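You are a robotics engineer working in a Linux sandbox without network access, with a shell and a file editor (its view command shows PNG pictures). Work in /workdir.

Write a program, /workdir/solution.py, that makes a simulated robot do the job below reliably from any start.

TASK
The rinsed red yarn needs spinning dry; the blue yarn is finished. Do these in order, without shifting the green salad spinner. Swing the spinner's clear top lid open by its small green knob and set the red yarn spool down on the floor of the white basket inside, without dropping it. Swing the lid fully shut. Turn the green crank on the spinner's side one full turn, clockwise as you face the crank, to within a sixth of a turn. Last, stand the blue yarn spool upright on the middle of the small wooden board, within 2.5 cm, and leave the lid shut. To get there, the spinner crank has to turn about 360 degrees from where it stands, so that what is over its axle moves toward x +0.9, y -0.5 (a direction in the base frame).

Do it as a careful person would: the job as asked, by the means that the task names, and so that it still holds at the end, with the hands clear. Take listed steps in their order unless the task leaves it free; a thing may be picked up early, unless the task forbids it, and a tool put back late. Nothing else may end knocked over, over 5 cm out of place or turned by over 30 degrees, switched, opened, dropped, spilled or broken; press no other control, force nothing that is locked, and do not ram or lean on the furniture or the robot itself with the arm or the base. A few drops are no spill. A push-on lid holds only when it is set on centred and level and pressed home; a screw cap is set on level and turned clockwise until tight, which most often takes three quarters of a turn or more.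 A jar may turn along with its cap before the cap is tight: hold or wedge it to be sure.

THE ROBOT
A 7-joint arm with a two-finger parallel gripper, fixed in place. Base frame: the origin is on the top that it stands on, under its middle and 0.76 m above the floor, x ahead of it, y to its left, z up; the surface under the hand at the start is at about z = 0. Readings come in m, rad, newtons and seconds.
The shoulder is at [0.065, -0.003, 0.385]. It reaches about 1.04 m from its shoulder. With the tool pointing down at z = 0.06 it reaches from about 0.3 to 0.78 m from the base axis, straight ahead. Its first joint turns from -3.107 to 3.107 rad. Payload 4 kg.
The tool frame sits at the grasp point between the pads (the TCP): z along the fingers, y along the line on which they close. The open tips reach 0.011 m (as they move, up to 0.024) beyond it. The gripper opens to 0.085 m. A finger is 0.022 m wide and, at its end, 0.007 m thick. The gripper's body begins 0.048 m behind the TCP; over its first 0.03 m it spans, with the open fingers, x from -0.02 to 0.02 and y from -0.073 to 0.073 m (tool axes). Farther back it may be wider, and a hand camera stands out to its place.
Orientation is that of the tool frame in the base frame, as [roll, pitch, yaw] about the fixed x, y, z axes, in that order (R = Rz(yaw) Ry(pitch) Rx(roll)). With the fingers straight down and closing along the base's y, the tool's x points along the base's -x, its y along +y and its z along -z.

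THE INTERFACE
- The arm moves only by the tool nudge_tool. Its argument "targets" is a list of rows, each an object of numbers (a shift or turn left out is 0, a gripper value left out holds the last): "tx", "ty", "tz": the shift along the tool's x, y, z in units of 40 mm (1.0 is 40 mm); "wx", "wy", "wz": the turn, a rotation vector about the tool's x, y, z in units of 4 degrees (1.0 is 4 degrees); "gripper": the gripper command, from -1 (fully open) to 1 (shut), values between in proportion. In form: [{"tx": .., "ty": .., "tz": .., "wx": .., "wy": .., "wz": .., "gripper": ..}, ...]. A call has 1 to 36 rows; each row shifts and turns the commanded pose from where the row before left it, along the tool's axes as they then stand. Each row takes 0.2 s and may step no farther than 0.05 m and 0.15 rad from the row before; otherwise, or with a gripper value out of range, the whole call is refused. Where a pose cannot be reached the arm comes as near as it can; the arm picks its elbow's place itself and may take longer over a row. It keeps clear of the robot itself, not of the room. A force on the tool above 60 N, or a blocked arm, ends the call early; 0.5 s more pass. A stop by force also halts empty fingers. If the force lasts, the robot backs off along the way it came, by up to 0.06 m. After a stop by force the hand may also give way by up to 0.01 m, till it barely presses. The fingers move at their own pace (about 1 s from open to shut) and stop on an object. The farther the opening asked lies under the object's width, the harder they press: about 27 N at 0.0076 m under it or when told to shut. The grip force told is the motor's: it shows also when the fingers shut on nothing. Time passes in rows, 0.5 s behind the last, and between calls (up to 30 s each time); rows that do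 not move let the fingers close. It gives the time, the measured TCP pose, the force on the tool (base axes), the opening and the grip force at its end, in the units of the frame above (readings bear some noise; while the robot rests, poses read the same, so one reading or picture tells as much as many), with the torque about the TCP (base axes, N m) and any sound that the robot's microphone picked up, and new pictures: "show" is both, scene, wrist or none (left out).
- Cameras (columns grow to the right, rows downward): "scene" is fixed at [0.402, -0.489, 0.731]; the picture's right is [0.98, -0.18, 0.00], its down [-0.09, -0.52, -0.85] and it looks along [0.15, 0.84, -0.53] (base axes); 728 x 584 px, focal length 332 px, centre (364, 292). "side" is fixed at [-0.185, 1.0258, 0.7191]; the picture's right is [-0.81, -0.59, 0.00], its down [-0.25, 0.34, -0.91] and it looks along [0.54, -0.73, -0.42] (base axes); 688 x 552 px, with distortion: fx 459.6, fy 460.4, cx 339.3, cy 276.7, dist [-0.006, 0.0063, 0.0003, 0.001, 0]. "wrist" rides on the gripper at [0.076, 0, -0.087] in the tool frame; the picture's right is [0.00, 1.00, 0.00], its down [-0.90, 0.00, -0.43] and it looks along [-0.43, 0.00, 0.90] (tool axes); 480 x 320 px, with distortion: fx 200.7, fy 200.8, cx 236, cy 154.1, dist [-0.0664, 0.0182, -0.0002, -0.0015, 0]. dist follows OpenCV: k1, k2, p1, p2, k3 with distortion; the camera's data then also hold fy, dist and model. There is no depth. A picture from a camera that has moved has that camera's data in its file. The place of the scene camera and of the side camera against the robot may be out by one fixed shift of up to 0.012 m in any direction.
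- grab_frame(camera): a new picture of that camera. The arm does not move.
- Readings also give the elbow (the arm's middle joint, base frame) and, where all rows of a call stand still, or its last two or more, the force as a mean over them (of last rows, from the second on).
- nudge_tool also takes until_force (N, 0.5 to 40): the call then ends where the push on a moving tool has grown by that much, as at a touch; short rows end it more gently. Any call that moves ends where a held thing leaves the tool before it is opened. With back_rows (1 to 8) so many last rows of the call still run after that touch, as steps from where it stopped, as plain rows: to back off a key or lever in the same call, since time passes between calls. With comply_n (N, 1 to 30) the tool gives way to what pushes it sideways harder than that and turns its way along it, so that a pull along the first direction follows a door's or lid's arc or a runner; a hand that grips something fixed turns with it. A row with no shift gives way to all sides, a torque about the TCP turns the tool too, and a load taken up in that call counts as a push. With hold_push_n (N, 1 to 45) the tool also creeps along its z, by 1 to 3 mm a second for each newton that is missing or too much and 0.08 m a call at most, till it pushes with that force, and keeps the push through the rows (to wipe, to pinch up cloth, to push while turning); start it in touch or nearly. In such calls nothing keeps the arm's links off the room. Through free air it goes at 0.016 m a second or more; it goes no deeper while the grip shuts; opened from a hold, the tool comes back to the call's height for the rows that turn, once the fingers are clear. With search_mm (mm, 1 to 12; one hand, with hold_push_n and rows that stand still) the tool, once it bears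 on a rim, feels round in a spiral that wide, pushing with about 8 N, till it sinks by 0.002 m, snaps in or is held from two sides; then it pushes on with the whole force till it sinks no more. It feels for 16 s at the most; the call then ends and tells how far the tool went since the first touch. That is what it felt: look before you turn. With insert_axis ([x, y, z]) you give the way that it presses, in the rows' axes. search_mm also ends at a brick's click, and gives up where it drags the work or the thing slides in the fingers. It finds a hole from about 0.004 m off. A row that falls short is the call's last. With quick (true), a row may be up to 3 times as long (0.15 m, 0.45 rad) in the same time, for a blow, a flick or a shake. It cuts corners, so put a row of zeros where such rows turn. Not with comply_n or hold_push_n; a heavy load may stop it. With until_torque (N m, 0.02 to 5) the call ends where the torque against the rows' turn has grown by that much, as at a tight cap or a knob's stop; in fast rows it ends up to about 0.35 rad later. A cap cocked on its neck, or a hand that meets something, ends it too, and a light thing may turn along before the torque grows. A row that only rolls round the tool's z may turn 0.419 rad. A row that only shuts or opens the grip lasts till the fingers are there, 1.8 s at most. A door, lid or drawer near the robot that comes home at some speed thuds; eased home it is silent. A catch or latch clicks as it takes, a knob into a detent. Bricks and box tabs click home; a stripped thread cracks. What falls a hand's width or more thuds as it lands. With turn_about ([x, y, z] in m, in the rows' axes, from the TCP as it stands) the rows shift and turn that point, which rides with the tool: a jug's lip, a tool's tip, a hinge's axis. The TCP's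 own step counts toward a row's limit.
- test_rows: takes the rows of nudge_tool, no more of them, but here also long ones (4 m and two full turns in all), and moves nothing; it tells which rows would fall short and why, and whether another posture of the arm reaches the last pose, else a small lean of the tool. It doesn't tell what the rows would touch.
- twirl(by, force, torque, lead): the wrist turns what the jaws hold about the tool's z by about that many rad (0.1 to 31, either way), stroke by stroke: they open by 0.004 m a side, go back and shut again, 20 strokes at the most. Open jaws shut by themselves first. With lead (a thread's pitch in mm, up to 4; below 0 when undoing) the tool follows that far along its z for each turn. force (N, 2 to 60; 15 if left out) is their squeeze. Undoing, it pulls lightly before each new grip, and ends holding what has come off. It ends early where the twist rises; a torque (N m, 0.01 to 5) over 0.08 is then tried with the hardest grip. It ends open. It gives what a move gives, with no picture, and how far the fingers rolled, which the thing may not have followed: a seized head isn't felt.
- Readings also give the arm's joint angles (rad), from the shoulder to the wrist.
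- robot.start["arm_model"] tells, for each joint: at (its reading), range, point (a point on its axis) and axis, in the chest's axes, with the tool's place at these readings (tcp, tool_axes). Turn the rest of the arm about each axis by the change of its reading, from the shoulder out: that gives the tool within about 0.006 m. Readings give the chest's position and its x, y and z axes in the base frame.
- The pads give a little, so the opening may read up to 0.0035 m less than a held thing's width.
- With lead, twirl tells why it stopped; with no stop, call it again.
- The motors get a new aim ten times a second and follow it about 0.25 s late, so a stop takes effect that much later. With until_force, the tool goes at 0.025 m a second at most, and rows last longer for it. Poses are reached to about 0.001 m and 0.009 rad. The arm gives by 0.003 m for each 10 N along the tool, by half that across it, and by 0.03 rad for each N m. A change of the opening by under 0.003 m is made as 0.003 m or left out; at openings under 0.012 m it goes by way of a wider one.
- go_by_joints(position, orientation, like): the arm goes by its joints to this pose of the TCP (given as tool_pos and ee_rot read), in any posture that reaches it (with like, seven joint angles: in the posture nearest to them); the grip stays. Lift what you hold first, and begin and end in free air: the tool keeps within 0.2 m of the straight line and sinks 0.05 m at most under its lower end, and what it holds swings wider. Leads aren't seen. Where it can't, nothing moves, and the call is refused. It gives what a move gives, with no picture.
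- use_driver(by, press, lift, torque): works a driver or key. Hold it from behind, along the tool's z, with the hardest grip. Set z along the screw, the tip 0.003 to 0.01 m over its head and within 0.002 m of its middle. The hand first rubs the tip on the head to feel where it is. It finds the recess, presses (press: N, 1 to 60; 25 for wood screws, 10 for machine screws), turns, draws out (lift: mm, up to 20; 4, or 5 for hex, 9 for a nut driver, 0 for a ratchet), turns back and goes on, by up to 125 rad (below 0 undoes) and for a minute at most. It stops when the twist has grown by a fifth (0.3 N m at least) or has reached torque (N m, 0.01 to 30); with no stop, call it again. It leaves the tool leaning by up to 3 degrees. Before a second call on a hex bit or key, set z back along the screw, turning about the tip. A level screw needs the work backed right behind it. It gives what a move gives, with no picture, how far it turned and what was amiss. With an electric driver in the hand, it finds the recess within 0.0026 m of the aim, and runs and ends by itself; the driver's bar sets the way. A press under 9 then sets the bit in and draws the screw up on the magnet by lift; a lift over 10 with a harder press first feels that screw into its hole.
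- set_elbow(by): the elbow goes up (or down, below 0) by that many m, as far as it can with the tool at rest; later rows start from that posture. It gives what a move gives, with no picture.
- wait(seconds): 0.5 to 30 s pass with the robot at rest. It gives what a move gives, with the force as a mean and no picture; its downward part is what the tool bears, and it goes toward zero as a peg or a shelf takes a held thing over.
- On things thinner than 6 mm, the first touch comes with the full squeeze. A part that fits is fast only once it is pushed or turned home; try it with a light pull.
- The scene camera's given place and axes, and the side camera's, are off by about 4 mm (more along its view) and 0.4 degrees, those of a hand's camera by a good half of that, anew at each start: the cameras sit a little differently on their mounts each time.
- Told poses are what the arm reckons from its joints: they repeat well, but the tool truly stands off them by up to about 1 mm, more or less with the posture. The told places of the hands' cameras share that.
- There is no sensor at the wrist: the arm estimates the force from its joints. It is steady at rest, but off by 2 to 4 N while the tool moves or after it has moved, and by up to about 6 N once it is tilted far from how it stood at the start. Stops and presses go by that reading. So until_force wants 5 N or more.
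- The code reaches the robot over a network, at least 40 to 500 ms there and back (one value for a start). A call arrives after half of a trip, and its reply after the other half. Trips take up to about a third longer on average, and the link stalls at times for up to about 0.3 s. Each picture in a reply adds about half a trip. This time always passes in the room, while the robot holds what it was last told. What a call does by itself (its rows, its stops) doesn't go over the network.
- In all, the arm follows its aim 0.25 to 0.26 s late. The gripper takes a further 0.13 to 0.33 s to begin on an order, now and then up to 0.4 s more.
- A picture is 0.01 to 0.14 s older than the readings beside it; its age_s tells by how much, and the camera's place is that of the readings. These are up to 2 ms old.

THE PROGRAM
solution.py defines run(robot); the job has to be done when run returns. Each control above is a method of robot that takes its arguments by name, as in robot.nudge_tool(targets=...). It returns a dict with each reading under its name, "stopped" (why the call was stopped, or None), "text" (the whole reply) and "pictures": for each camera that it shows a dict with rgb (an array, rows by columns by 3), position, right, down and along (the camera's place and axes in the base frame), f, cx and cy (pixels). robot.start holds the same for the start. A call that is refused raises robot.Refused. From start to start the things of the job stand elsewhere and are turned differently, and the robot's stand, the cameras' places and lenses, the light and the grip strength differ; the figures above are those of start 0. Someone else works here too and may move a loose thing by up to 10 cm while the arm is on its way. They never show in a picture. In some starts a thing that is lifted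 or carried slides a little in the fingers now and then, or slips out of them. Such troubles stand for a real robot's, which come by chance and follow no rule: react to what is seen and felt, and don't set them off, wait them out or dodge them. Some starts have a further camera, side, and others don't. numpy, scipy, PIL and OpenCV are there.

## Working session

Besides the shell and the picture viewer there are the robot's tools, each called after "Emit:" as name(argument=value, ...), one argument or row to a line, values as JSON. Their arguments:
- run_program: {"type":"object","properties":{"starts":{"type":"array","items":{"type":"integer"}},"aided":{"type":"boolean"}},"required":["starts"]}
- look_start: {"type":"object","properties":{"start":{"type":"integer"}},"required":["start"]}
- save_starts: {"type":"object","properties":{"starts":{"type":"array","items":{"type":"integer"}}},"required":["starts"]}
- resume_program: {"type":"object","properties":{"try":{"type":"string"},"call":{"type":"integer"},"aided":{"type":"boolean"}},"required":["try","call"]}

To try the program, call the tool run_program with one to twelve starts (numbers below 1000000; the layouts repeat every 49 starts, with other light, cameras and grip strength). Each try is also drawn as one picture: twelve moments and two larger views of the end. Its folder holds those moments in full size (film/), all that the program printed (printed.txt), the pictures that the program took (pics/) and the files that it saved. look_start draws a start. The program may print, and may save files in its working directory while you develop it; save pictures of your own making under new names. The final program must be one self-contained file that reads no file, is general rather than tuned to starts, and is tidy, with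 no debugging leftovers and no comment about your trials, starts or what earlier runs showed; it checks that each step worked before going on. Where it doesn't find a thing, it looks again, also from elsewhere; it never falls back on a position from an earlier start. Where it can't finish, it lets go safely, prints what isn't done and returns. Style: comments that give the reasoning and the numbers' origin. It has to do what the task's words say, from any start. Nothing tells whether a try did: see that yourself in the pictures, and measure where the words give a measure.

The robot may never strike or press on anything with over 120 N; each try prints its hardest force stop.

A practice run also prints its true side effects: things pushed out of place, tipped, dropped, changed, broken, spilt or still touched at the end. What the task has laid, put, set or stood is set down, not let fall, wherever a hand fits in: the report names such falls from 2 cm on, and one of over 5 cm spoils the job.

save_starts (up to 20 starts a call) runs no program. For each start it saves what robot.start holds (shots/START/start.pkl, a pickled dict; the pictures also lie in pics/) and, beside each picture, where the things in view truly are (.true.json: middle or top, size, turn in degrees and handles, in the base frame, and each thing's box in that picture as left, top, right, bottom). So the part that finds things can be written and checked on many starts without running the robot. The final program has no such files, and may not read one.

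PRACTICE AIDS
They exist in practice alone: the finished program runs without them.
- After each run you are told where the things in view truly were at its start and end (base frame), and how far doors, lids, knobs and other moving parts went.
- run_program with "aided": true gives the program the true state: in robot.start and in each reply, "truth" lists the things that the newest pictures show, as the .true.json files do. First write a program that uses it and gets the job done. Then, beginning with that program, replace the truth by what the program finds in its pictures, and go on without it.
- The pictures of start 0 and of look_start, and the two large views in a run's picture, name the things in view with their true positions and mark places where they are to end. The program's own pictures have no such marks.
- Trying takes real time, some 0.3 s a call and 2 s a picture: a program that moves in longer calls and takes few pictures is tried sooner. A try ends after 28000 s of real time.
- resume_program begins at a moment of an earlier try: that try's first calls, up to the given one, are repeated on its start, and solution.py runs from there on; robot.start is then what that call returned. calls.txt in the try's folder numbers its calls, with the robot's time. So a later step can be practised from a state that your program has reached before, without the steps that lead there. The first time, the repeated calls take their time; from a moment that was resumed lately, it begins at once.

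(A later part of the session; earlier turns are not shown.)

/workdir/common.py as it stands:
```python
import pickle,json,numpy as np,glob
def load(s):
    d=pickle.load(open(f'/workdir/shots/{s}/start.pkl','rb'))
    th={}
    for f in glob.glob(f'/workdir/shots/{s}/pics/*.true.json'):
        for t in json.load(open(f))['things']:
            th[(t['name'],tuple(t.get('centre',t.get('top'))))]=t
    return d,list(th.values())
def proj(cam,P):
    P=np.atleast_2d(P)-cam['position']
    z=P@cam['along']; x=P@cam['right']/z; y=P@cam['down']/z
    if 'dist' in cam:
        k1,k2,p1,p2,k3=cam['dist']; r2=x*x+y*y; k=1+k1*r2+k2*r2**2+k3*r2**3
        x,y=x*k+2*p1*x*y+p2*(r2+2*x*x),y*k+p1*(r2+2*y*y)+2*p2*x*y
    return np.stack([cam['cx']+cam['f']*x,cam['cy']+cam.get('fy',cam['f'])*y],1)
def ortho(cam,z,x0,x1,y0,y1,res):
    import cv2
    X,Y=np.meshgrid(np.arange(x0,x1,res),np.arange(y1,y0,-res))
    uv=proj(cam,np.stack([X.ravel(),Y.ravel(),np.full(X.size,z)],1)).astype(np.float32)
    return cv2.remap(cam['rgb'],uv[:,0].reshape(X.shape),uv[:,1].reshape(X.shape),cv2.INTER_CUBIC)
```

```bash
cd /workdir && cat src/p6_find.py src/p4_hand.py
```

```text
Sighting = namedtuple("Sighting", "pose lid crank errors met due close")
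# Points of an outline lie 3 pixels apart; fewer than so many may meet an edge by chance.
FEW = 15


def confirmed(sighting):
    """Whether enough of the outlines has met an edge.

    Hinge and gear are often seen through the basket or against the bowl, and a spool's foot is a
    sliver, so these are not asked for.  Yarn is soft-edged and may glare.
    """
    met, due = sighting.met, sighting.due
    shares = {"bowl": 0.45, "knob": 0.5, "handle": 0.5, "board": 0.6, "top": 0.4, "yarn": 0.3}
    asked = [part for part in met if part in shares]
    return (all(met[part] >= shares[part] * due[part] - 3 for part in asked)
            and sum(met[part] for part in asked) >= max(FEW, 0.55 * sum(due[p] for p in asked)))


def correct(views, errors):
    """Puts each view's camera off its told pose by that camera's shift and rotation vector."""
    for view in views:
        view.pose = view.told @ twist(errors[view.camera])


class Eyes:
    """Keeps the world's things where the pictures show them."""

    # How far a guess may be off: by shifts and turns in the thing's axes, and at lid and crank.
    UNKNOWN = np.array([0.03, 0.03, 0.03, 0, 0, 0.1, 0, 0.04])
    FLAT = np.array([0.005, 0.005, 0, 0, 0, 0.03, 0.02, 0.04])
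    UPRIGHT = np.array([0.005, 0.005, 0, 0, 0, 0, 0, 0])
    LYING = np.array([0, 0.005, 0.005, 0.1, 0, 0, 0, 0])
    IN_HAND = np.array([0.005, 0.005, 0.005, 0, 0.05, 0, 0, 0])     # pads let it pivot one way only
    # How far the cameras sit off their told poses, by the robot's description.
    WRIST_OFF, FIXED_OFF = np.repeat([0.0025, 0.25 * DEG], 3), np.repeat([0.01, 0.4 * DEG], 3)
    # The spinner calibrates the fixed cameras only near itself; elsewhere they may be 3 px off.
    FIXED_AIM = np.array([0, 0, 0, 0.3, 0.3, 0]) * DEG
    # That error is shared by all their points of a loose thing, so eight of those count as one.
    FIXED_WEIGHT = 8 ** -0.5
    # The parts by which a thing is sought.  Their scores multiply, each with this much added in
    # case it is hidden; yarn gets least, as the room is full of wood that could pass for a flange.
    CUES = {"spinner": {"bowl": 0.2, "wall": 0.2}, "board": {"board": 0.2},
            "spool": {"top": 0.2, "yarn": 0.05}}

    def __init__(self, world, hand):
        self.world, self.hand = world, hand
        pictures = hand.robot.start["pictures"]
        self.errors = {camera: np.zeros(6) for camera in pictures}
        self.mount = np.linalg.inv(hand.pose) @ camera_pose(pictures["wrist"])

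    def views(self, pictures):
        spheres = self.world.arm.spheres(self.hand.q, self.hand.opening)
        return [View(camera, picture, spheres) for camera, picture in pictures.items()]

    def look(self, *cameras):
        return self.views(self.hand.pictures(*(cameras or self.errors)))

    def fit(self, name, views, guess, spread, calibrating=False):
        """Moves a thing and the cameras until the thing's outlines lie on the edges.

        The guess is its pose with the angles of lid and crank.  The sighting also tells for each
        part how many points of the outline have met an edge, of how many that should be in sight,
        and how many of them the wrist camera has given.
        """
        world, (pose, lid, crank) = self.world, guess
        others = [part for other, at in world.things.items() if other != name
                  for part in shape(other, at, world.lid, world.crank).values()]
        wrist, fixed = ((self.WRIST_OFF, self.FIXED_OFF) if calibrating
                        else (np.zeros(6), self.FIXED_AIM * (name != "spinner")))
        spread = np.concatenate([spread] + [wrist if c == "wrist" else fixed for c in self.errors])
        first = np.concatenate([np.zeros(8), *self.errors.values()])
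        likeliest, scales = first * (not calibrating), np.diag(spread)[:, spread > 0]
        trust = [1 if name == "spinner" or view.camera == "wrist" else self.FIXED_WEIGHT
                 for view in views]

        def state(x):
            x = likeliest + scales @ x
            errors = dict(zip(self.errors, x[8:].reshape(-1, 6)))
            correct(views, errors)
            return pose @ twist(x[:6]), lid + x[6], crank + x[7], errors

        def misses(x):
            parts = shape(name, *state(x)[:3]).values()
            return [[(view.project(weights @ corners) * normals).sum(1) - at
                     for (_, corners), (weights, normals, at, _) in zip(parts, found)]
                    for view, found in zip(views, edges)]

        def residuals(x):
            # Edges are good to about half a pixel; Cauchy's loss lets go of those of other things.
            scaled = [np.concatenate(view) / 0.5 for view in misses(x)]
            return np.concatenate([x] + [weight * np.sign(miss) * np.sqrt(np.log1p(miss ** 2))
                                         for weight, miss in zip(trust, scaled)])

        x = np.linalg.pinv(scales) @ (first - likeliest)
        # A loose thing last seen from afar may be 0.02 off, which is 20 pixels from close by.
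        spinner, farthest = (pose, ()) if name == "spinner" else (world.spinner, (20,))
        for reach in (*farthest, 8, 4, 2.5, 2.5):
            parts = shape(name, *state(x)[:3])
            edges = [view.edges([*parts.values(), *others], len(parts), reach, spinner, lid)
                     for view in views]
            x = least_squares(residuals, x, max_nfev=12).x
        met = np.array([[(abs(miss) < 1.5).sum() for miss in view] for view in misses(x)])
        due = np.sum([[part[3] for part in found] for found in edges], 0)
        close = met[[view.camera == "wrist" for view in views]].sum(0)
        return Sighting(*state(x), *(dict(zip(parts, n)) for n in (met.sum(0), due, close)))

    def search(self, name, views, middle, radius):
        """The likeliest pose of a thing at rest within the radius, from its colours alone."""
        world = self.world
        correct(views, self.errors)

        def pose(x, y, z, yaw, tipped):
            if "spinner" in world.things:
                return world.resting(name, x, y, yaw, tipped > 0)
            return shift(np.stack([x, y, z], -1)) @ turn(Z, yaw)

        def contrast(columns, *wanted):
            parts = shape(name, pose(*columns)[:, 0], world.lid, world.crank)
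            return np.array([[view.contrast(*parts[part]) for view in views] for part in wanted])

        def together(*columns):
            cues = self.CUES[name.split()[-1]]
            return -np.log(contrast(columns, *cues).sum(1).T + list(cues.values())).sum(1)

        def sharply(*columns):
            return -(contrast(columns, "bowl", "hinge", "knob", "handle") ** 2).sum((0, 1))

        # Until the spinner is found, the table may be at any height at which the arm can work.
        heights = (world.table,) * 2 if "spinner" in world.things else (-0.4, 0.5)
        low = np.array([*middle[:2] - radius, heights[0], -np.pi, -1])
        high = np.array([*middle[:2] + radius, heights[1], np.pi, 1 if "spool" in name else -1])
        choice, _ = search(together, low, high, int(40000 * radius), (0.3, 0.3, 0.3, 3, 0))
        if name == "spinner":
            # Bowl and wall give the place to within 0.06; the small parts then give the turn.
            slack = np.array([0.06, 0.06, 0.06, 7, 0])
            choice, _ = search(sharply, np.maximum(low, choice - slack),
                               np.minimum(high, choice + slack), 20000)
        return pose(*choice[:, None])[0]

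    def angles(self, views):
        """The likeliest angles of lid and crank; one that is hidden stays as it is believed."""
        world, steps = self.world, np.linspace(-1, 1, 181)
        lid, crank = (0.5 + steps / 2) * 95 * DEG, world.crank + steps * np.pi
        parts = shape("spinner", world.spinner, lid, crank)

        def likeliest(part, angles, believed):
            score = sum(view.contrast(*parts[part]) ** 2 for view in views)
            return angles[(score - 0.1 * abs(angles - believed)).argmax()]

        return likeliest("knob", lid, world.lid), likeliest("handle", crank, world.crank)

    def guesses(self, name, views):
        world = self.world
        if name in world.things:
            pose = world.settled(name, world.things[name])
            yield pose, world.lid, world.crank
            if name == "spinner":
                yield pose, *self.angles(views)
            yield self.search(name, views, origin(pose), 0.2), world.lid, world.crank
        yield self.search(name, views, np.zeros(3), 1.1), world.lid, world.crank

    def accept(self, name, sighting):
        if confirmed(sighting):
            self.world.things[name] = sighting.pose
            self.world.lid, self.world.crank = sighting.lid, sighting.crank
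        return confirmed(sighting)

    def find(self, name, views, slack=0):
        """Brings a thing's pose up to date; tells whether the views confirm it.

        Unless the wrist camera has seen it, a change by less than slack is taken for noise.
        """
        for number, guess in enumerate(self.guesses(name, views)):
            lying = guess[0][2, 2] < 0.5
            spread = self.FLAT if "spool" not in name else self.LYING if lying else self.UPRIGHT
            sighting = self.fit(name, views, guess, spread)
            as_before = number == 0 and name in self.world.things
            if (as_before and sum(sighting.close.values()) < FEW
                    and near(guess[0], sighting.pose, slack, 0.1)):
                sighting = sighting._replace(pose=guess[0])
            # From afar the lid's angle is good to 3 degrees only, and would creep with each look.
            if sighting.close.get("knob", 0) < FEW and abs(sighting.lid - guess[1]) < 3 * DEG:
                sighting = sighting._replace(lid=guess[1])
            # The spools differ only by their yarn, so one at a new place has to show some of it.
            doubtful = "spool" in name and not as_before and sighting.met["yarn"] < FEW / 2
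            if not doubtful and self.accept(name, sighting):
                return True
            if as_before and sum(sighting.due.values()) < FEW:
                break                   # its place is out of sight, so nothing says it has moved
        return False

    def calibrate(self, views):
        """Fits the spinner and, by it, how the cameras really sit; tells whether that worked."""
        world = self.world
        pose = (world.spinner if "spinner" in world.things
                else self.search("spinner", views, np.zeros(3), 1.1))
        sighting = self.fit("spinner", views, (pose, 0, world.crank), self.UNKNOWN, True)
        if confirmed(sighting):
            self.errors = sighting.errors
        return self.accept("spinner", sighting)
# ---------------------------------------------------------------------------- moving the robot

class Hand:
    """The robot's controls in terms of tool poses."""

    ROW_UNITS = np.array([0.04] * 3 + [4 * DEG] * 3)
    ROW_KEYS = ("tx", "ty", "tz", "wx", "wy", "wz")

    def __init__(self, robot):
        self.robot = robot
        self.take(robot.start)

    def take(self, reply):
        self.reply, self.opening = reply, reply["opening"]
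        self.pose, self.q = tool_pose(reply), np.array(reply["joint angles"])

    def arrived(self, goal):
        return not self.reply["stopped"] and near(self.pose, goal, 0.012, 0.08)

    def follow(self, poses, step, start=None, **options):
        """Goes through the poses in rows of at most step m; tells whether it got to their end.

        Rows count from the robot's last aim.  In free air that is the measured pose; where a grip
        may have bent the arm, it has to be given as start.
        """
        way = [self.pose if start is None else start]
        for pose in poses:
            six = between(way[-1], pose)
            count = max(norm(six[:3]) / step, norm(six[3:]) / min(7 * step, 0.14))
            way.extend(line(way[-1], pose, 2 + int(count))[1:])
        rows = between(np.array(way[:-1]), np.array(way[1:])) / self.ROW_UNITS
        rows = [dict(zip(self.ROW_KEYS, row)) for row in rows.tolist()]
        for first in range(0, len(rows), 36):
            self.take(self.robot.nudge_tool(targets=rows[first:first + 36], **options))
            if not self.arrived(way[min(first + 36, len(rows))]):
                return False
        return True

    def grip(self, opening):
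        if abs(opening - self.opening) > 0.002:
            command = float(np.clip(1 - 2 * opening / FULL_OPENING, -1, 1))
            self.take(self.robot.nudge_tool(targets=[{"gripper": command}]))

    def holds(self, width, slack=0.0035):
        """The pads give by up to 0.0035; on nothing the fingers go on to the opening asked."""
        return width - slack < self.opening < width + 0.003

    def go(self, arm, postures, goal):
        """Goes straight in joint space through the postures, to end at the goal pose.

        Unlike rows, this decides where the elbow goes.  In pieces of 0.6 rad the tool strays
        too little from a straight line for the robot to take another way.
        """
        way = np.vstack([np.linspace(a, b, 2 + int(abs(b - a)[:6].max() / 0.6))[1:]
                         for a, b in zip(postures, postures[1:])])
        for q, pose in zip(way, [*arm.pose(way[:-1]), goal]):
            angles = Rotation.from_matrix(pose[:3, :3]).as_euler("xyz")
            try:
                self.take(self.robot.go_by_joints(position=origin(pose).tolist(),
                                                  orientation=angles.tolist(), like=q.tolist()))
            except self.robot.Refused:
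                # Rows along the same way get through where the robot's own planning gives up.
                self.follow([*arm.pose(np.linspace(self.q, q, 10)[1:-1]), pose], 0.02)
            if not self.arrived(pose):
                return False
        return True

    def pictures(self, *cameras):
        return {name: self.robot.grab_frame(camera=name)["pictures"][name] for name in cameras}
```

```bash
cd /workdir && cat src/p7_job.py; cat dev/t_find.py dev/ed.py dev/spy.py
```

```text
# -------------------------------------------------------------------------------------- the job

# The task allows 60 degrees; from close by the pictures give the crank's angle to within 2.
CRANK_LEEWAY = 57
# The force reading wanders by up to 4 N; three times as much is surely a touch.
TOUCH = 12


class Job:
    """The steps.  Each starts from what the pictures show, so that it can be tried again."""

    def __init__(self, robot):
        self.hand, self.world = Hand(robot), World(Arm(robot.start))
        self.eyes = Eyes(self.world, self.hand)
        self.loose = ["board", "red spool", "blue spool"]       # what to keep an eye on
        self.carried = self.taken_from = None                   # a spool's name, and its old place
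        self.fallen = set()                                     # spools that have slipped out
        self.home = self.crank_end = None

    @property
    def plan(self):
        return Planner(self.world, self.hand.q)

    def travel(self, pose, q):
        route = self.world.route(self.hand.q, q, self.hand.opening)
        self.moved(self.hand.go(self.world.arm, route, pose))

    def moved(self, arrived):
        """Checks a motion: that a carried spool is still there, and that the arm got through."""
        if self.carried and not self.hand.holds(2 * SPOOL_RADIUS, 0.008):
            self.fallen.add(self.carried)
            raise Setback(f"the {self.release()} has slipped out of the fingers")
        need(arrived, f"the arm stopped short ({self.hand.reply['stopped'] or 'out of reach'})")

    def release(self):
        name = self.carried
        self.world.things[name] = self.hand.pose @ self.world.held
        self.carried = self.world.held = None
        self.hand.grip(FULL_OPENING)
        return name

    def approach(self, make_plan, landmark):
        """Goes to where a plan begins and looks from there; if things have moved, plans anew."""
        for _ in range(4):
            plan = make_plan()
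            self.travel(plan.way()[0], plan.q)
            layout = self.world.layout()
            if not self.see(landmark):
                self.inspect(landmark)
                if not self.world.differs(layout):
                    self.travel(plan.way()[0], plan.q)
            way = plan.way()
            if near(self.hand.pose, way[0], 0.015, 0.12) and not self.world.differs(layout):
                return way, plan.outcome
        raise Setback("things do not stay in their places")

    # Looking.

    def see(self, wanted):
        """Updates all things from new pictures; tells whether the one wanted is confirmed."""
        views, world = self.eyes.look(), self.world
        if self.carried:
            guess = self.hand.pose @ world.held, world.lid, world.crank
            sighting = self.eyes.fit(self.carried, views, guess, Eyes.IN_HAND)
            if confirmed(sighting):
                world.held = np.linalg.inv(self.hand.pose) @ sighting.pose
            world.things[self.carried] = self.hand.pose @ world.held    # it hides what is behind
        # The fixed cameras are calibrated by the spinner; other things they place only to 0.02.
        seen = [name for name in ["spinner", *self.loose] if name != self.carried
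                and self.eyes.find(name, views, 0 if name == "spinner" else 0.02)]
        world.things.pop(self.carried, None)
        return wanted in seen

    def viewpoints(self, name, distance, count):
        """Takes the wrist camera to so many different views of a thing, pausing at each."""
        # The spinner's height shows only from well aside; yarn glares when seen from above, but
        # the basket's rim hides a spool's middle from 50 degrees on.
        lift, slant = (LID_TOP, 50 * DEG) if name == "spinner" else (0, 40 * DEG)
        target, earlier = origin(self.world.things[name]) + lift * Z, []
        for _ in range(count):
            pose, q = self.plan.look(self.eyes.mount, target, distance, slant, earlier)
            self.travel(pose, q)
            earlier.append(pose)
            yield

    def lookouts(self):
        """Takes the wrist camera high over the middle and both sides of the table."""
        if "spinner" not in self.world.things:
            rise = max(0, 0.62 - origin(self.hand.pose)[2])
            self.moved(self.hand.follow([above(self.hand.pose, rise)], 0.02))
        for azimuth in (0, 0.8, -0.8):
            q = np.array([azimuth, 0, 0, 0.9, 0, 1.7, 0])
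            self.travel(self.world.arm.pose(q), q)
            yield

    def inspect(self, name):
        """Finds a thing from close by: where it was last, else from all over the table."""
        def close_by():
            return name in self.world.things and any(
                self.see(name) for _ in self.viewpoints(name, 0.3, 2))

        around = self.viewpoints("spinner", 0.5, 2)
        need(close_by() or any(self.see(name) and close_by()
                               for _ in itertools.chain(self.lookouts(), around)),
             f"the {name} is nowhere to be seen")

    def check(self, name):
        """Makes sure of where a thing is: from here if it shows, else from close by."""
        if not self.see(name):
            self.inspect(name)

    def survey(self):
        """Finds the things, and calibrates the cameras by the spinner, seen from four sides."""
        eyes, views = self.eyes, self.eyes.look()
        self.world.things.pop("spinner", None)
        if not eyes.calibrate(views):
            need(any(eyes.calibrate(views := views + eyes.look("wrist")) for _ in self.lookouts()),
                 "the spinner is nowhere to be seen")
        for name in self.loose:
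            eyes.find(name, views)
        for _ in self.viewpoints("spinner", 0.3, 4):
            views += eyes.look()
            need(eyes.calibrate(views), "the views of the spinner do not agree")
        self.home, self.crank_end = self.world.spinner, self.world.crank + 360 * DEG
        for name in self.loose:
            # What stays hidden now is sought again in every picture, and before its own step.
            if not eyes.find(name, views):
                with contextlib.suppress(Setback):
                    self.inspect(name)

    # Lid and crank.

    def swing(self, lever, make_plan):
        """One stroke: grips the lever, swings it and withdraws."""
        hand = self.hand
        hand.grip(lever.passing)
        way, goal = self.approach(make_plan, "spinner")
        try:
            self.moved(hand.follow(way[:2], 0.01, until_force=TOUCH))
            hand.grip(lever.width - 0.008)
            need(hand.holds(lever.width), f"the fingers have missed the {lever.name}")
            # The last step is taken slowly, to ease the lid home.
            self.moved(hand.follow(way[2:-1], 0.015, way[1])
                       and hand.follow(way[-1:], 0.0012, way[-2]))
            setattr(self.world, lever.moves, goal)
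        finally:
            hand.grip(lever.passing)
            hand.follow([back(hand.pose, PART_BACK)], 0.015)

    def swing_lid(self, opening_it):
        def there():
            return self.world.lid > LID_STAYS if opening_it else self.world.lid < 3 * DEG

        if not there():
            self.swing(KNOB, lambda: self.plan.lid(opening_it))
        self.check("spinner")
        need(there(), f"the lid stands at {self.world.lid / DEG:.0f} degrees")

    def turn_crank(self):
        def next_stroke():
            # The hand never moves the spinner this far, so someone else has given it a new place.
            if not near(self.home, self.world.spinner, 0.03, 0.25):
                self.home = self.world.spinner
            return self.plan.crank(self.home, self.crank_end)

        def left():
            return (self.crank_end - self.world.crank) / DEG

        for _ in range(30):
            if left() < 10:
                break
            try:
                self.swing(HANDLE, next_stroke)
            except NoRoom:
                if left() > CRANK_LEEWAY:
                    raise
                break
        self.check("spinner")
        need(abs(left()) < CRANK_LEEWAY, f"the crank has {left():.0f} degrees to go")

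    # Spools.

    def pick(self, name, stand):
        hand, world = self.hand, self.world
        hand.grip(FULL_OPENING)
        way, held = self.approach(lambda: self.plan.pick(name, stand()), name)
        if hand.follow(way, 0.01, until_force=TOUCH):
            hand.grip(0)
        if not hand.holds(2 * SPOOL_RADIUS, 0.008):
            hand.grip(FULL_OPENING)
            hand.follow([back(hand.pose, SPOOL_BACK)], 0.015)
            raise Setback(f"the fingers have missed the {name}")
        upright = world.settled(name, shift(origin(world.things.pop(name))))
        self.carried, self.taken_from, world.held = name, origin(upright) - SPOOL_HALF * Z, held
        self.fallen.discard(name)
        self.moved(hand.follow([above(way[-1], 0.08)], 0.012))

    def put(self, stand, landmark):
        """Sets the carried spool down, after a look at the stand and at how the spool hangs."""
        hand = self.hand
        (top, hover, pose), _ = self.approach(lambda: self.plan.put(self.carried, stand), landmark)
        if not hand.follow([top, hover], 0.01, until_force=TOUCH):
            self.moved(hand.follow([top], 0.01))
            raise Setback("something is in the way of the spool")
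        # The lightest stop may come from the reading's noise, so an early one is tested once more.
        for force in (7, 10):
            hand.follow([above(pose, -0.012)], 0.002, until_force=force)
            self.moved(True)
            if origin(hand.pose)[2] < origin(pose)[2] + 0.004:
                break
        self.release()
        self.moved(hand.follow([back(hand.pose, SPOOL_BACK)], 0.015))

    def put_back(self):
        if self.carried:
            self.put(lambda: Stand(self.taken_from, 0.02, 0.08), "spinner")

    def deliver(self, stand, landmark):
        try:
            self.put(stand, landmark)
        except NoRoom:
            self.put_back()             # so that the next attempt can take a new hold
            raise

    def off_stand(self, name, stand):
        """How far a spool's middle is from where it belongs, sideways and in height."""
        miss = origin(self.world.things[name]) - stand.point - SPOOL_HALF * Z
        return norm(miss[:2]), abs(miss[2])

    def fetch(self, name, stand, in_place):
        """Picks a spool up, unless it has been set in its place."""
        if not self.carried:
            self.inspect(name)
            if not in_place():
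                self.pick(name, stand)
            elif name in self.fallen:
                # It has fallen into place; where the hand can't get at it there, the job goes on.
                with contextlib.suppress(NoRoom):
                    self.pick(name, stand)

    def load_red(self):
        def basket():
            need(self.world.lid > LID_STAYS, "the lid has not stayed open")
            return Stand(origin(self.world.spinner) + BASKET_FLOOR * Z, 0.025, 0.15)

        def inside():
            aside, height = self.off_stand("red spool", basket())
            return aside < BASKET_RADIUS and height < 0.03

        if self.world.lid < LID_STAYS:
            self.put_back()
            self.swing_lid(True)
        self.fetch("red spool", basket, inside)
        if self.carried:
            self.deliver(basket, "spinner")
            self.check("red spool")
        need(inside(), "the red spool is not in the basket")
        self.loose.remove("red spool")

    def stand_blue(self):
        def board():
            return Stand(origin(self.world.things["board"]) + BOARD_TOP * Z, 0, 0.08)

        def standing():
            # The task allows 0.025, which leaves 0.01 for the pictures' error.
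            aside, height = self.off_stand("blue spool", board())
            return aside < 0.015 and height < 0.007

        # Once the spool hangs over the board, it hides most of it from the wrist camera.
        self.inspect("board")
        self.fetch("blue spool", board, standing)
        if self.carried:
            self.deliver(board, "board")
            self.inspect("blue spool")
        need(standing(), "the blue spool does not stand on the middle of the board")

    def let_go(self):
        """Stands a carried spool back where it was taken; failing that, lowers it where it is."""
        try:
            self.put_back()
        except Setback:
            if self.carried:
                self.hand.follow([above(self.hand.pose, -0.6)], 0.005, until_force=TOUCH)
                self.release()
                self.hand.follow([back(self.hand.pose, SPOOL_BACK)], 0.015)


def run(robot):
    job = Job(robot)
    steps = [("find the things", job.survey),
             ("open the lid", lambda: job.swing_lid(True)),
             ("set the red spool into the basket", job.load_red),
             ("shut the lid", lambda: job.swing_lid(False)),
             ("turn the crank", job.turn_crank),
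             ("stand the blue spool on the board", job.stand_blue)]
    for number, (what, step) in enumerate(steps):
        for _ in range(5):
            try:
                step()
                break
            except (Setback, robot.Refused) as why:
                print(f"Trying to {what}: {why}.")
        else:
            job.let_go()
            print("Not done: " + "; ".join(what for what, _ in steps[number:]) + ".")
            return
    for name in job.fallen:
        print(f"Not done: the {name} fell into its place and could not be set down by hand.")
    if not job.fallen:
        print("All done.")
from lib import *
class R: pass
def mk(d,cams):
    r=R(); r.start=dict(d); r.start['pictures']={k:v for k,v in d['pictures'].items() if k in cams}
    h=Hand(r); w=World(Arm(d)); return w,Eyes(w,h),r
def fmt(r): return ' '.join('%s %d/%d'%(k[:2],r.met[k],r.due[k]) for k in r.met if k!='wall')
last=[None]; _fit=Eyes.fit
def fit(*a,**k): last[0]=_fit(*a,**k); return last[0]
Eyes.fit=fit
if __name__=='__main__':
  cams=sys.argv[1].split(',')
  for s in map(int,sys.argv[2:]):
    d,true=world_of(s); w,e,r=mk(d,cams); V=e.views(r.start['pictures']); out=[]; t0=time.time()
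    for n in ('spinner','board','red spool','blue spool'):
        ok=e.calibrate(V) if n=='spinner' else e.find(n,V)
        b=between(true.things[n],last[0].pose)
        ya=(b[5]/DEG+90)%180-90 if n=='board' else b[5]/DEG if n=='spinner' else np.arccos(min(1,last[0].pose[2,2]))/DEG
        bad=norm(b[:3])>.035 or abs(ya)>8
        out.append('%s%s %2.0fmm %2.0f° %s'%({(1,1):'!!!FALSE ',(1,0):'',(0,1):'(lost) ',(0,0):'(MISSED) '}[int(ok),int(bad)],n[:3],1000*norm(b[:3]),ya,fmt(last[0]) if bad or not ok else ''))
        if 'spinner' not in w.things: break
    print(s,'%.0fs'%(time.time()-t0),' | '.join(out),flush=True)
def sub(f,a,b):
    f='/workdir/src/'+f; s=open(f).read(); assert s.count(a)==1,(f,a,s.count(a)); open(f,'w').write(s.replace(a,b))


import pickle, time
np.set_printoptions(precision=4,suppress=True,linewidth=200)
LOG=[None]
def log(*a): print(*a,file=LOG[0],flush=True)
class Spy:
    def __init__(s,robot):
        s.r=robot; s.start=robot.start; s.Refused=robot.Refused; s.n=0; s.arm=Arm(robot.start); s.shots=[]; s.tag='start'; LOG[0]=open('log.txt','w')
        s.note(robot.start,'start',{})
    def note(s,d,name,k):
        if 'tool_pos' not in d: d={**s.last,**d,'text':''}
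        s.last={a:b for a,b in d.items() if a!='pictures'}
        q=np.array(d['joint angles']); want=None
        if 'like' in k: want=np.array(k['like'])
        if 'targets' in k and len(k['targets'])>1 and not d['stopped']:
            T=s.T; P=[]
            for r in k['targets']: T=T@twist(np.array([r.get(a,0) for a in Hand.ROW_KEYS])*Hand.ROW_UNITS); P.append(T)
            want=s.arm.follow(s.q,np.array(P))[-1]
        el=lambda q:place(s.arm.moves(q)[2],s.arm.points[3:4])[0]
        e=0 if want is None else norm(el(want)-el(q)); s.q=q; s.T=tool_pose(d)
        extra=[l for l in d['text'].split('\n') if l and l.split(':')[0] not in ('t','tool_pos','ee_rot','ft_force','wrist_torque','opening','finger_force','joint angles','elbow','chest position','chest axes','mean force') and not l.startswith('joints allow')]
        fr=sys._getframe(); st=[]
        while fr:
            if type(fr.f_locals.get('self')).__name__=='Job': st.append(fr.f_code.co_name)
            fr=fr.f_back
        s.tag='/'.join(x for x in st[::-1] if '<' not in x)
        if name!='grab_frame': log(s.n,s.tag,name[:5],len(k.get('targets',[])),'t',d['t'],d['tool_pos'],'F',d['ft_force'],'op',d['opening'],d['finger_force'],'q',d['joint angles'],'elb %.3f'%e,d['stopped'] or '',extra or '')
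        if d.get('pictures'): s.shots.append((s.n,s.tag,{**d,'pictures':{c:{a:b for a,b in p.items() if a!='rgb'} for c,p in d['pictures'].items()}}))
    def __getattr__(s,name):
        f=getattr(s.r,name)
        def call(**k):
            try: d=f(**k)
            except s.Refused as e: log('REFUSED',name,e); raise
            s.n+=1; s.note(d,name,k); return d
        return call
import sys
_fit=Eyes.fit
def fit(self,name,views,guess,spread,cameras=False):
    r=_fit(self,name,views,guess,spread,cameras); b=between(guess[0],r.pose)
    log('   fit',name,'OK' if confirmed(r) else 'NO',len(views),origin(r.pose),'yaw %.1f tilt %.0f'%(np.arctan2(r.pose[1,0],r.pose[0,0])/DEG,np.arccos(min(1,abs(r.pose[2,2])))/DEG),'d %.1f'%(1000*norm(b[:3])),
        'lid %.1f crank %.1f'%(r.lid/DEG,r.crank/DEG) if name=='spinner' else '',' '.join('%s %d/%d'%(k[:2],r.met[k],r.due[k]) for k in r.met if k!='wall'),{k:(v*np.r_[[1000]*3,[1/DEG]*3]).round(1) for k,v in r.errors.items()} if cameras else '')
    return r
Eyes.fit=fit
_run=run
def run(robot):
    robot=Spy(robot); t0=time.process_time()
    try: _run(robot)
    finally:
        pickle.dump(robot.shots,open('shots.pkl','wb')); log('cpu',time.process_time()-t0)
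```

```bash
cd /workdir && ls shots | wc -l && ls shots | tr '\n' ' ' && cat dev/lib.py dev/replay.py dev/t_cast2.py && ls runs | tail -50 | tr '\n' ' '
```

```text
48
0 1 10 11 12 13 14 15 16 17 18 19 2 20 21 22 23 24 25 26 27 28 29 3 30 31 32 33 34 35 36 37 38 39 4 40 41 42 43 44 45 46 47 5 6 7 8 9 import sys,time,glob; sys.path.insert(0,'/workdir'); sys.path.insert(0,'/workdir/dev')
from common import load,proj
from fit0 import pose_truth
for f in sorted(glob.glob('/workdir/src/p*.py')): exec(compile(open(f).read(),f,'exec'))
np.set_printoptions(precision=3,suppress=True,linewidth=200)
def tool_of(d):
    T=shift(d['tool_pos']); T[:3,:3]=Rotation.from_euler('xyz',d['ee_rot']).as_matrix(); return T
def cam_of(c):
    T=shift(c['position']); T[:3,:3]=np.array([c['right'],c['down'],c['along']]).T; return T
def world_of(s):
    d,th=load(s); w=World(Arm(d)); p=pose_truth(th); w.things['spinner']=shift(p[:3])@turn(Z,p[3])
    sp=[t for t in th if t['name']=='yarn spool']
    def redness(t):
        r=0
        for c in d['pictures'].values():
            u=proj(c,t['centre'])[0].astype(int)
            if 0<=u[0]<c['rgb'].shape[1] and 0<=u[1]<c['rgb'].shape[0]: px=c['rgb'][u[1],u[0]].astype(float); r+=px[0]-px[1]
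        return r
    sp.sort(key=redness); w.things['blue spool']=shift(sp[0]['centre']); w.things['red spool']=shift(sp[1]['centre'])
    b=[t for t in th if t['name']=='breakfast board'][0]; w.things['board']=shift(np.r_[b['centre'][:2],w.table])@turn(Z,(b['yaw']+90)*DEG)
    return d,w
from t_find import *
import pickle, os
from PIL import Image
def shots(run):
    L=pickle.load(open(f'/workdir/runs/{run}/shots.pkl','rb')); F=sorted(glob.glob(f'/workdir/runs/{run}/pics/*.png'))
    for k in ('scene','side','wrist'):
        f=[x for x in F if x.endswith(k+'.png')]; p=[r['pictures'][k] for n,t,r in L if k in r['pictures']]
        for a,b in zip(f,p): b['rgb']=np.array(Image.open(a).convert('RGB')); b['file']=a
    return L
def true_spinner(th):
    lid=[t for t in th if t['name']=='spinner lid']; cr=[t for t in th if t['name']=='spinner crank']
    if not(lid and cr): return None
    lid,cr=lid[0],cr[0]; la,ca=lid['now']*DEG,cr['now']*DEG
    A=np.array([HINGE,origin(knob_pose(la)@slide(Z,-.012)),[.142,0,0],origin(handle_pose(ca)@slide(Z,-.0295))])[:,:2]@[1,1j]
    B=np.array([lid['pivot'],lid['handles'][0],cr['pivot'],cr['handles'][0]])[:,:2]@[1,1j]
    yaw=np.angle(((B-B.mean())*(A-A.mean()).conj()).sum()); o=B.mean()-np.exp(1j*yaw)*A.mean()
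    return shift([o.real,o.imag,lid['pivot'][2]-.244])@turn(Z,yaw),la,ca
def fmt(sup): return ' '.join('%s %d/%d'%(k[:2],*v) for k,v in sup.items() if k!='wall')
if __name__=='__main__':
  for run in sys.argv[1:]:
    L=shots(run); w,e,r=mk(L[0][2],['scene','wrist']); V=e.views(r.start['pictures'])
    def views(rep): e.hand.take(rep); return e.views(rep['pictures'])
    for n,t,rep in L:
        if t=='survey': V+=views(rep)
    T=true_spinner(L[0][2]['truth'])[0]
    p0=e.search('spinner',V); p,l,c,sup=e.fit('spinner',V,p0,Eyes.ON_TABLE*[3,3,40,0,0,3,0,0],True); w.things['spinner']=p
    U=np.r_[[1000]*3,[1/DEG]*3]
    print(run,(between(T,p0)*U).round(1),(between(T,p)*U).round(1),fmt(sup),{k:(v*U).round(2) for k,v in e.errors.items()})
    for n in ('board','red spool','blue spool'):
        p,l,c,sup=e.fit(n,V,e.search(n,V),Eyes.ON_TABLE*[1,1,1,0,0,1,0,0]); w.things[n]=p
        print('   ',n,min(norm(origin(p)[:2]-t['centre'][:2]) for t in L[0][2]['truth'] if 'centre' in t).round(4),fmt(sup))
    del w.things['red spool']
    for n,t,rep in L:
        if 'lid' in t or 'crank' in t:
            tr=true_spinner(rep['truth'])
            if tr is None: continue
            w.lid,w.crank=tr[1]+.01,tr[2]-.02
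            p,l,c,sup=e.fit('spinner',views(rep),w.spinner,Eyes.ON_TABLE); w.things['spinner']=p
            part=(lambda p,l,c:p@knob_pose(l)) if 'lid' in t else (lambda p,l,c:p@handle_pose(c))
            print('   ',t,list(rep['pictures']),(between(tr[0],p)*U).round(1)[[0,1,2,5]],'lid %.1f crank %.1f'%((l-tr[1])/DEG,(c-tr[2])/DEG),'part',(between(part(*tr),part(p,l,c))*U)[:3].round(1),fmt(sup))
from lib import *
import json,os
from PIL import Image
def dark(rgb,lo,hi):
    p=rgb[::4,::4].reshape(-1,3).astype(float)+1; v=p.sum(1); a,b=np.percentile(v,[lo,hi]); p=p[(v>=a)&(v<=b)]
    return np.median(p/p.mean(1,keepdims=True),0)
def mode(rgb,share,n):
    p=np.log(cv2.resize(rgb,None,fx=1/8,fy=1/8,interpolation=cv2.INTER_AREA).reshape(-1,3)+1.0); lv=p.mean(1,keepdims=True)
    t=(p-lv)[lv[:,0]<=np.percentile(lv,share)]
    for _ in range(n): t=t[norm(t-np.median(t,0)).argsort()[:len(t)//2]]
    return np.exp(t.mean(0))
def dens(rgb,share,r):
    p=np.log(cv2.resize(rgb,(48,36),interpolation=cv2.INTER_AREA).reshape(-1,3)+1.0); lv=p.mean(1,keepdims=True)
    t=(p-lv)[lv[:,0]<=np.percentile(lv,share)]
    return np.exp(t[(norm(t[:,None]-t)<r).sum(1).argmax()])
rows=[]; seen=set(); W={}
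for d in sorted(glob.glob('../runs/*_start*')):
    s=int(d.split('start')[1].split('_')[0])
    if s in seen or s%49==48 or not os.path.exists(d+'/pics/000_wrist.json'): continue
    seen.add(s)
    if s%49 not in W: W[s%49]=world_of(s%49)[1]
    w=W[s%49]
    for cam in ('wrist','scene','side'):
        f=f'{d}/pics/000_{cam}'
        if not os.path.exists(f+'.png'): continue
        pic=json.load(open(f+'.json')); pic['rgb']=np.array(Image.open(f+'.png').convert('RGB'))
        v=View(cam,pic,np.zeros((0,4)))
        pts=np.vstack([origin(w.things[n])*[1,1,0]+ring(.1,w.table,12) for n in ('red spool','blue spool','board')])
        u=v.project(pts).round().astype(int); H,Wd,_=pic['rgb'].shape; u=u[(u>=0).all(1)&(u[:,0]<Wd)&(u[:,1]<H)]
        if len(u)<15: continue
        p=cv2.blur(pic['rgb'],(3,3))[u[:,1],u[:,0]].astype(float)+1; p=p[p.sum(1).argsort()[:len(p)*2//3]]
        t=np.median(p/p.mean(1,keepdims=True),0)
        rows.append((s,cam,np.median(p,0),t,[mode(pic['rgb'],*k) for k in ((50,3),(100,3))]+[dens(pic['rgb'],*k) for k in ((50,.02),(50,.04),(70,.03),(100,.03))]))
for cam in ('wrist','scene','side'):
    R=[r for r in rows if r[1]==cam]; T=np.array([r[3] for r in R]); E=np.array([r[4] for r in R])
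    rb=np.log(T[:,0]/T[:,2]); g=np.log(T[:,1]**2/T[:,0]/T[:,2])/2
    print(cam,len(R),'log r/b pct',np.percentile(rb,[0,5,25,50,75,95,100]),'green',np.percentile(g,[0,5,50,95,100]),'level',np.percentile([r[2].mean() for r in R],[0,50,100]))
    for k in range(E.shape[1]):
        e=np.log(E[:,k,0]/E[:,k,2])-rb; eg=np.log(E[:,k,1]**2/E[:,k,0]/E[:,k,2])/2-g; print('   est',k,np.percentile(e,[0,5,50,95,100]),np.percentile(eg,[0,50,100]))
    print('   warmest',[(R[i][0],R[i][2].astype(int).tolist()) for i in rb.argsort()[-5:]],'coolest',[(R[i][0],R[i][2].astype(int).tolist()) for i in rb.argsort()[:4]])
036_start7 036_start8 037_start20096 037_start20098 037_start20102 037_start20113 037_start20117 037_start20121 037_start20122 037_start20128 037_start20129 037_start20134 037_start20135 037_start20136 038_start20121 038_start20135 038_start30038 038_start30040 038_start30041 038_start30042 038_start30044 038_start30047 038_start30050 038_start30051 038_start30055 038_start30057 039_start30037 039_start30039 039_start30046 039_start30048 039_start30052 039_start30053 039_start30054 039_start30056 039_start30058 039_start30059 039_start30061 039_start30062 040_start30063 040_start30065 040_start30066 040_start30067 040_start30070 040_start30071 040_start30072 040_start30073 040_start30074 040_start30077 040_start30078 040_start30079 
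```

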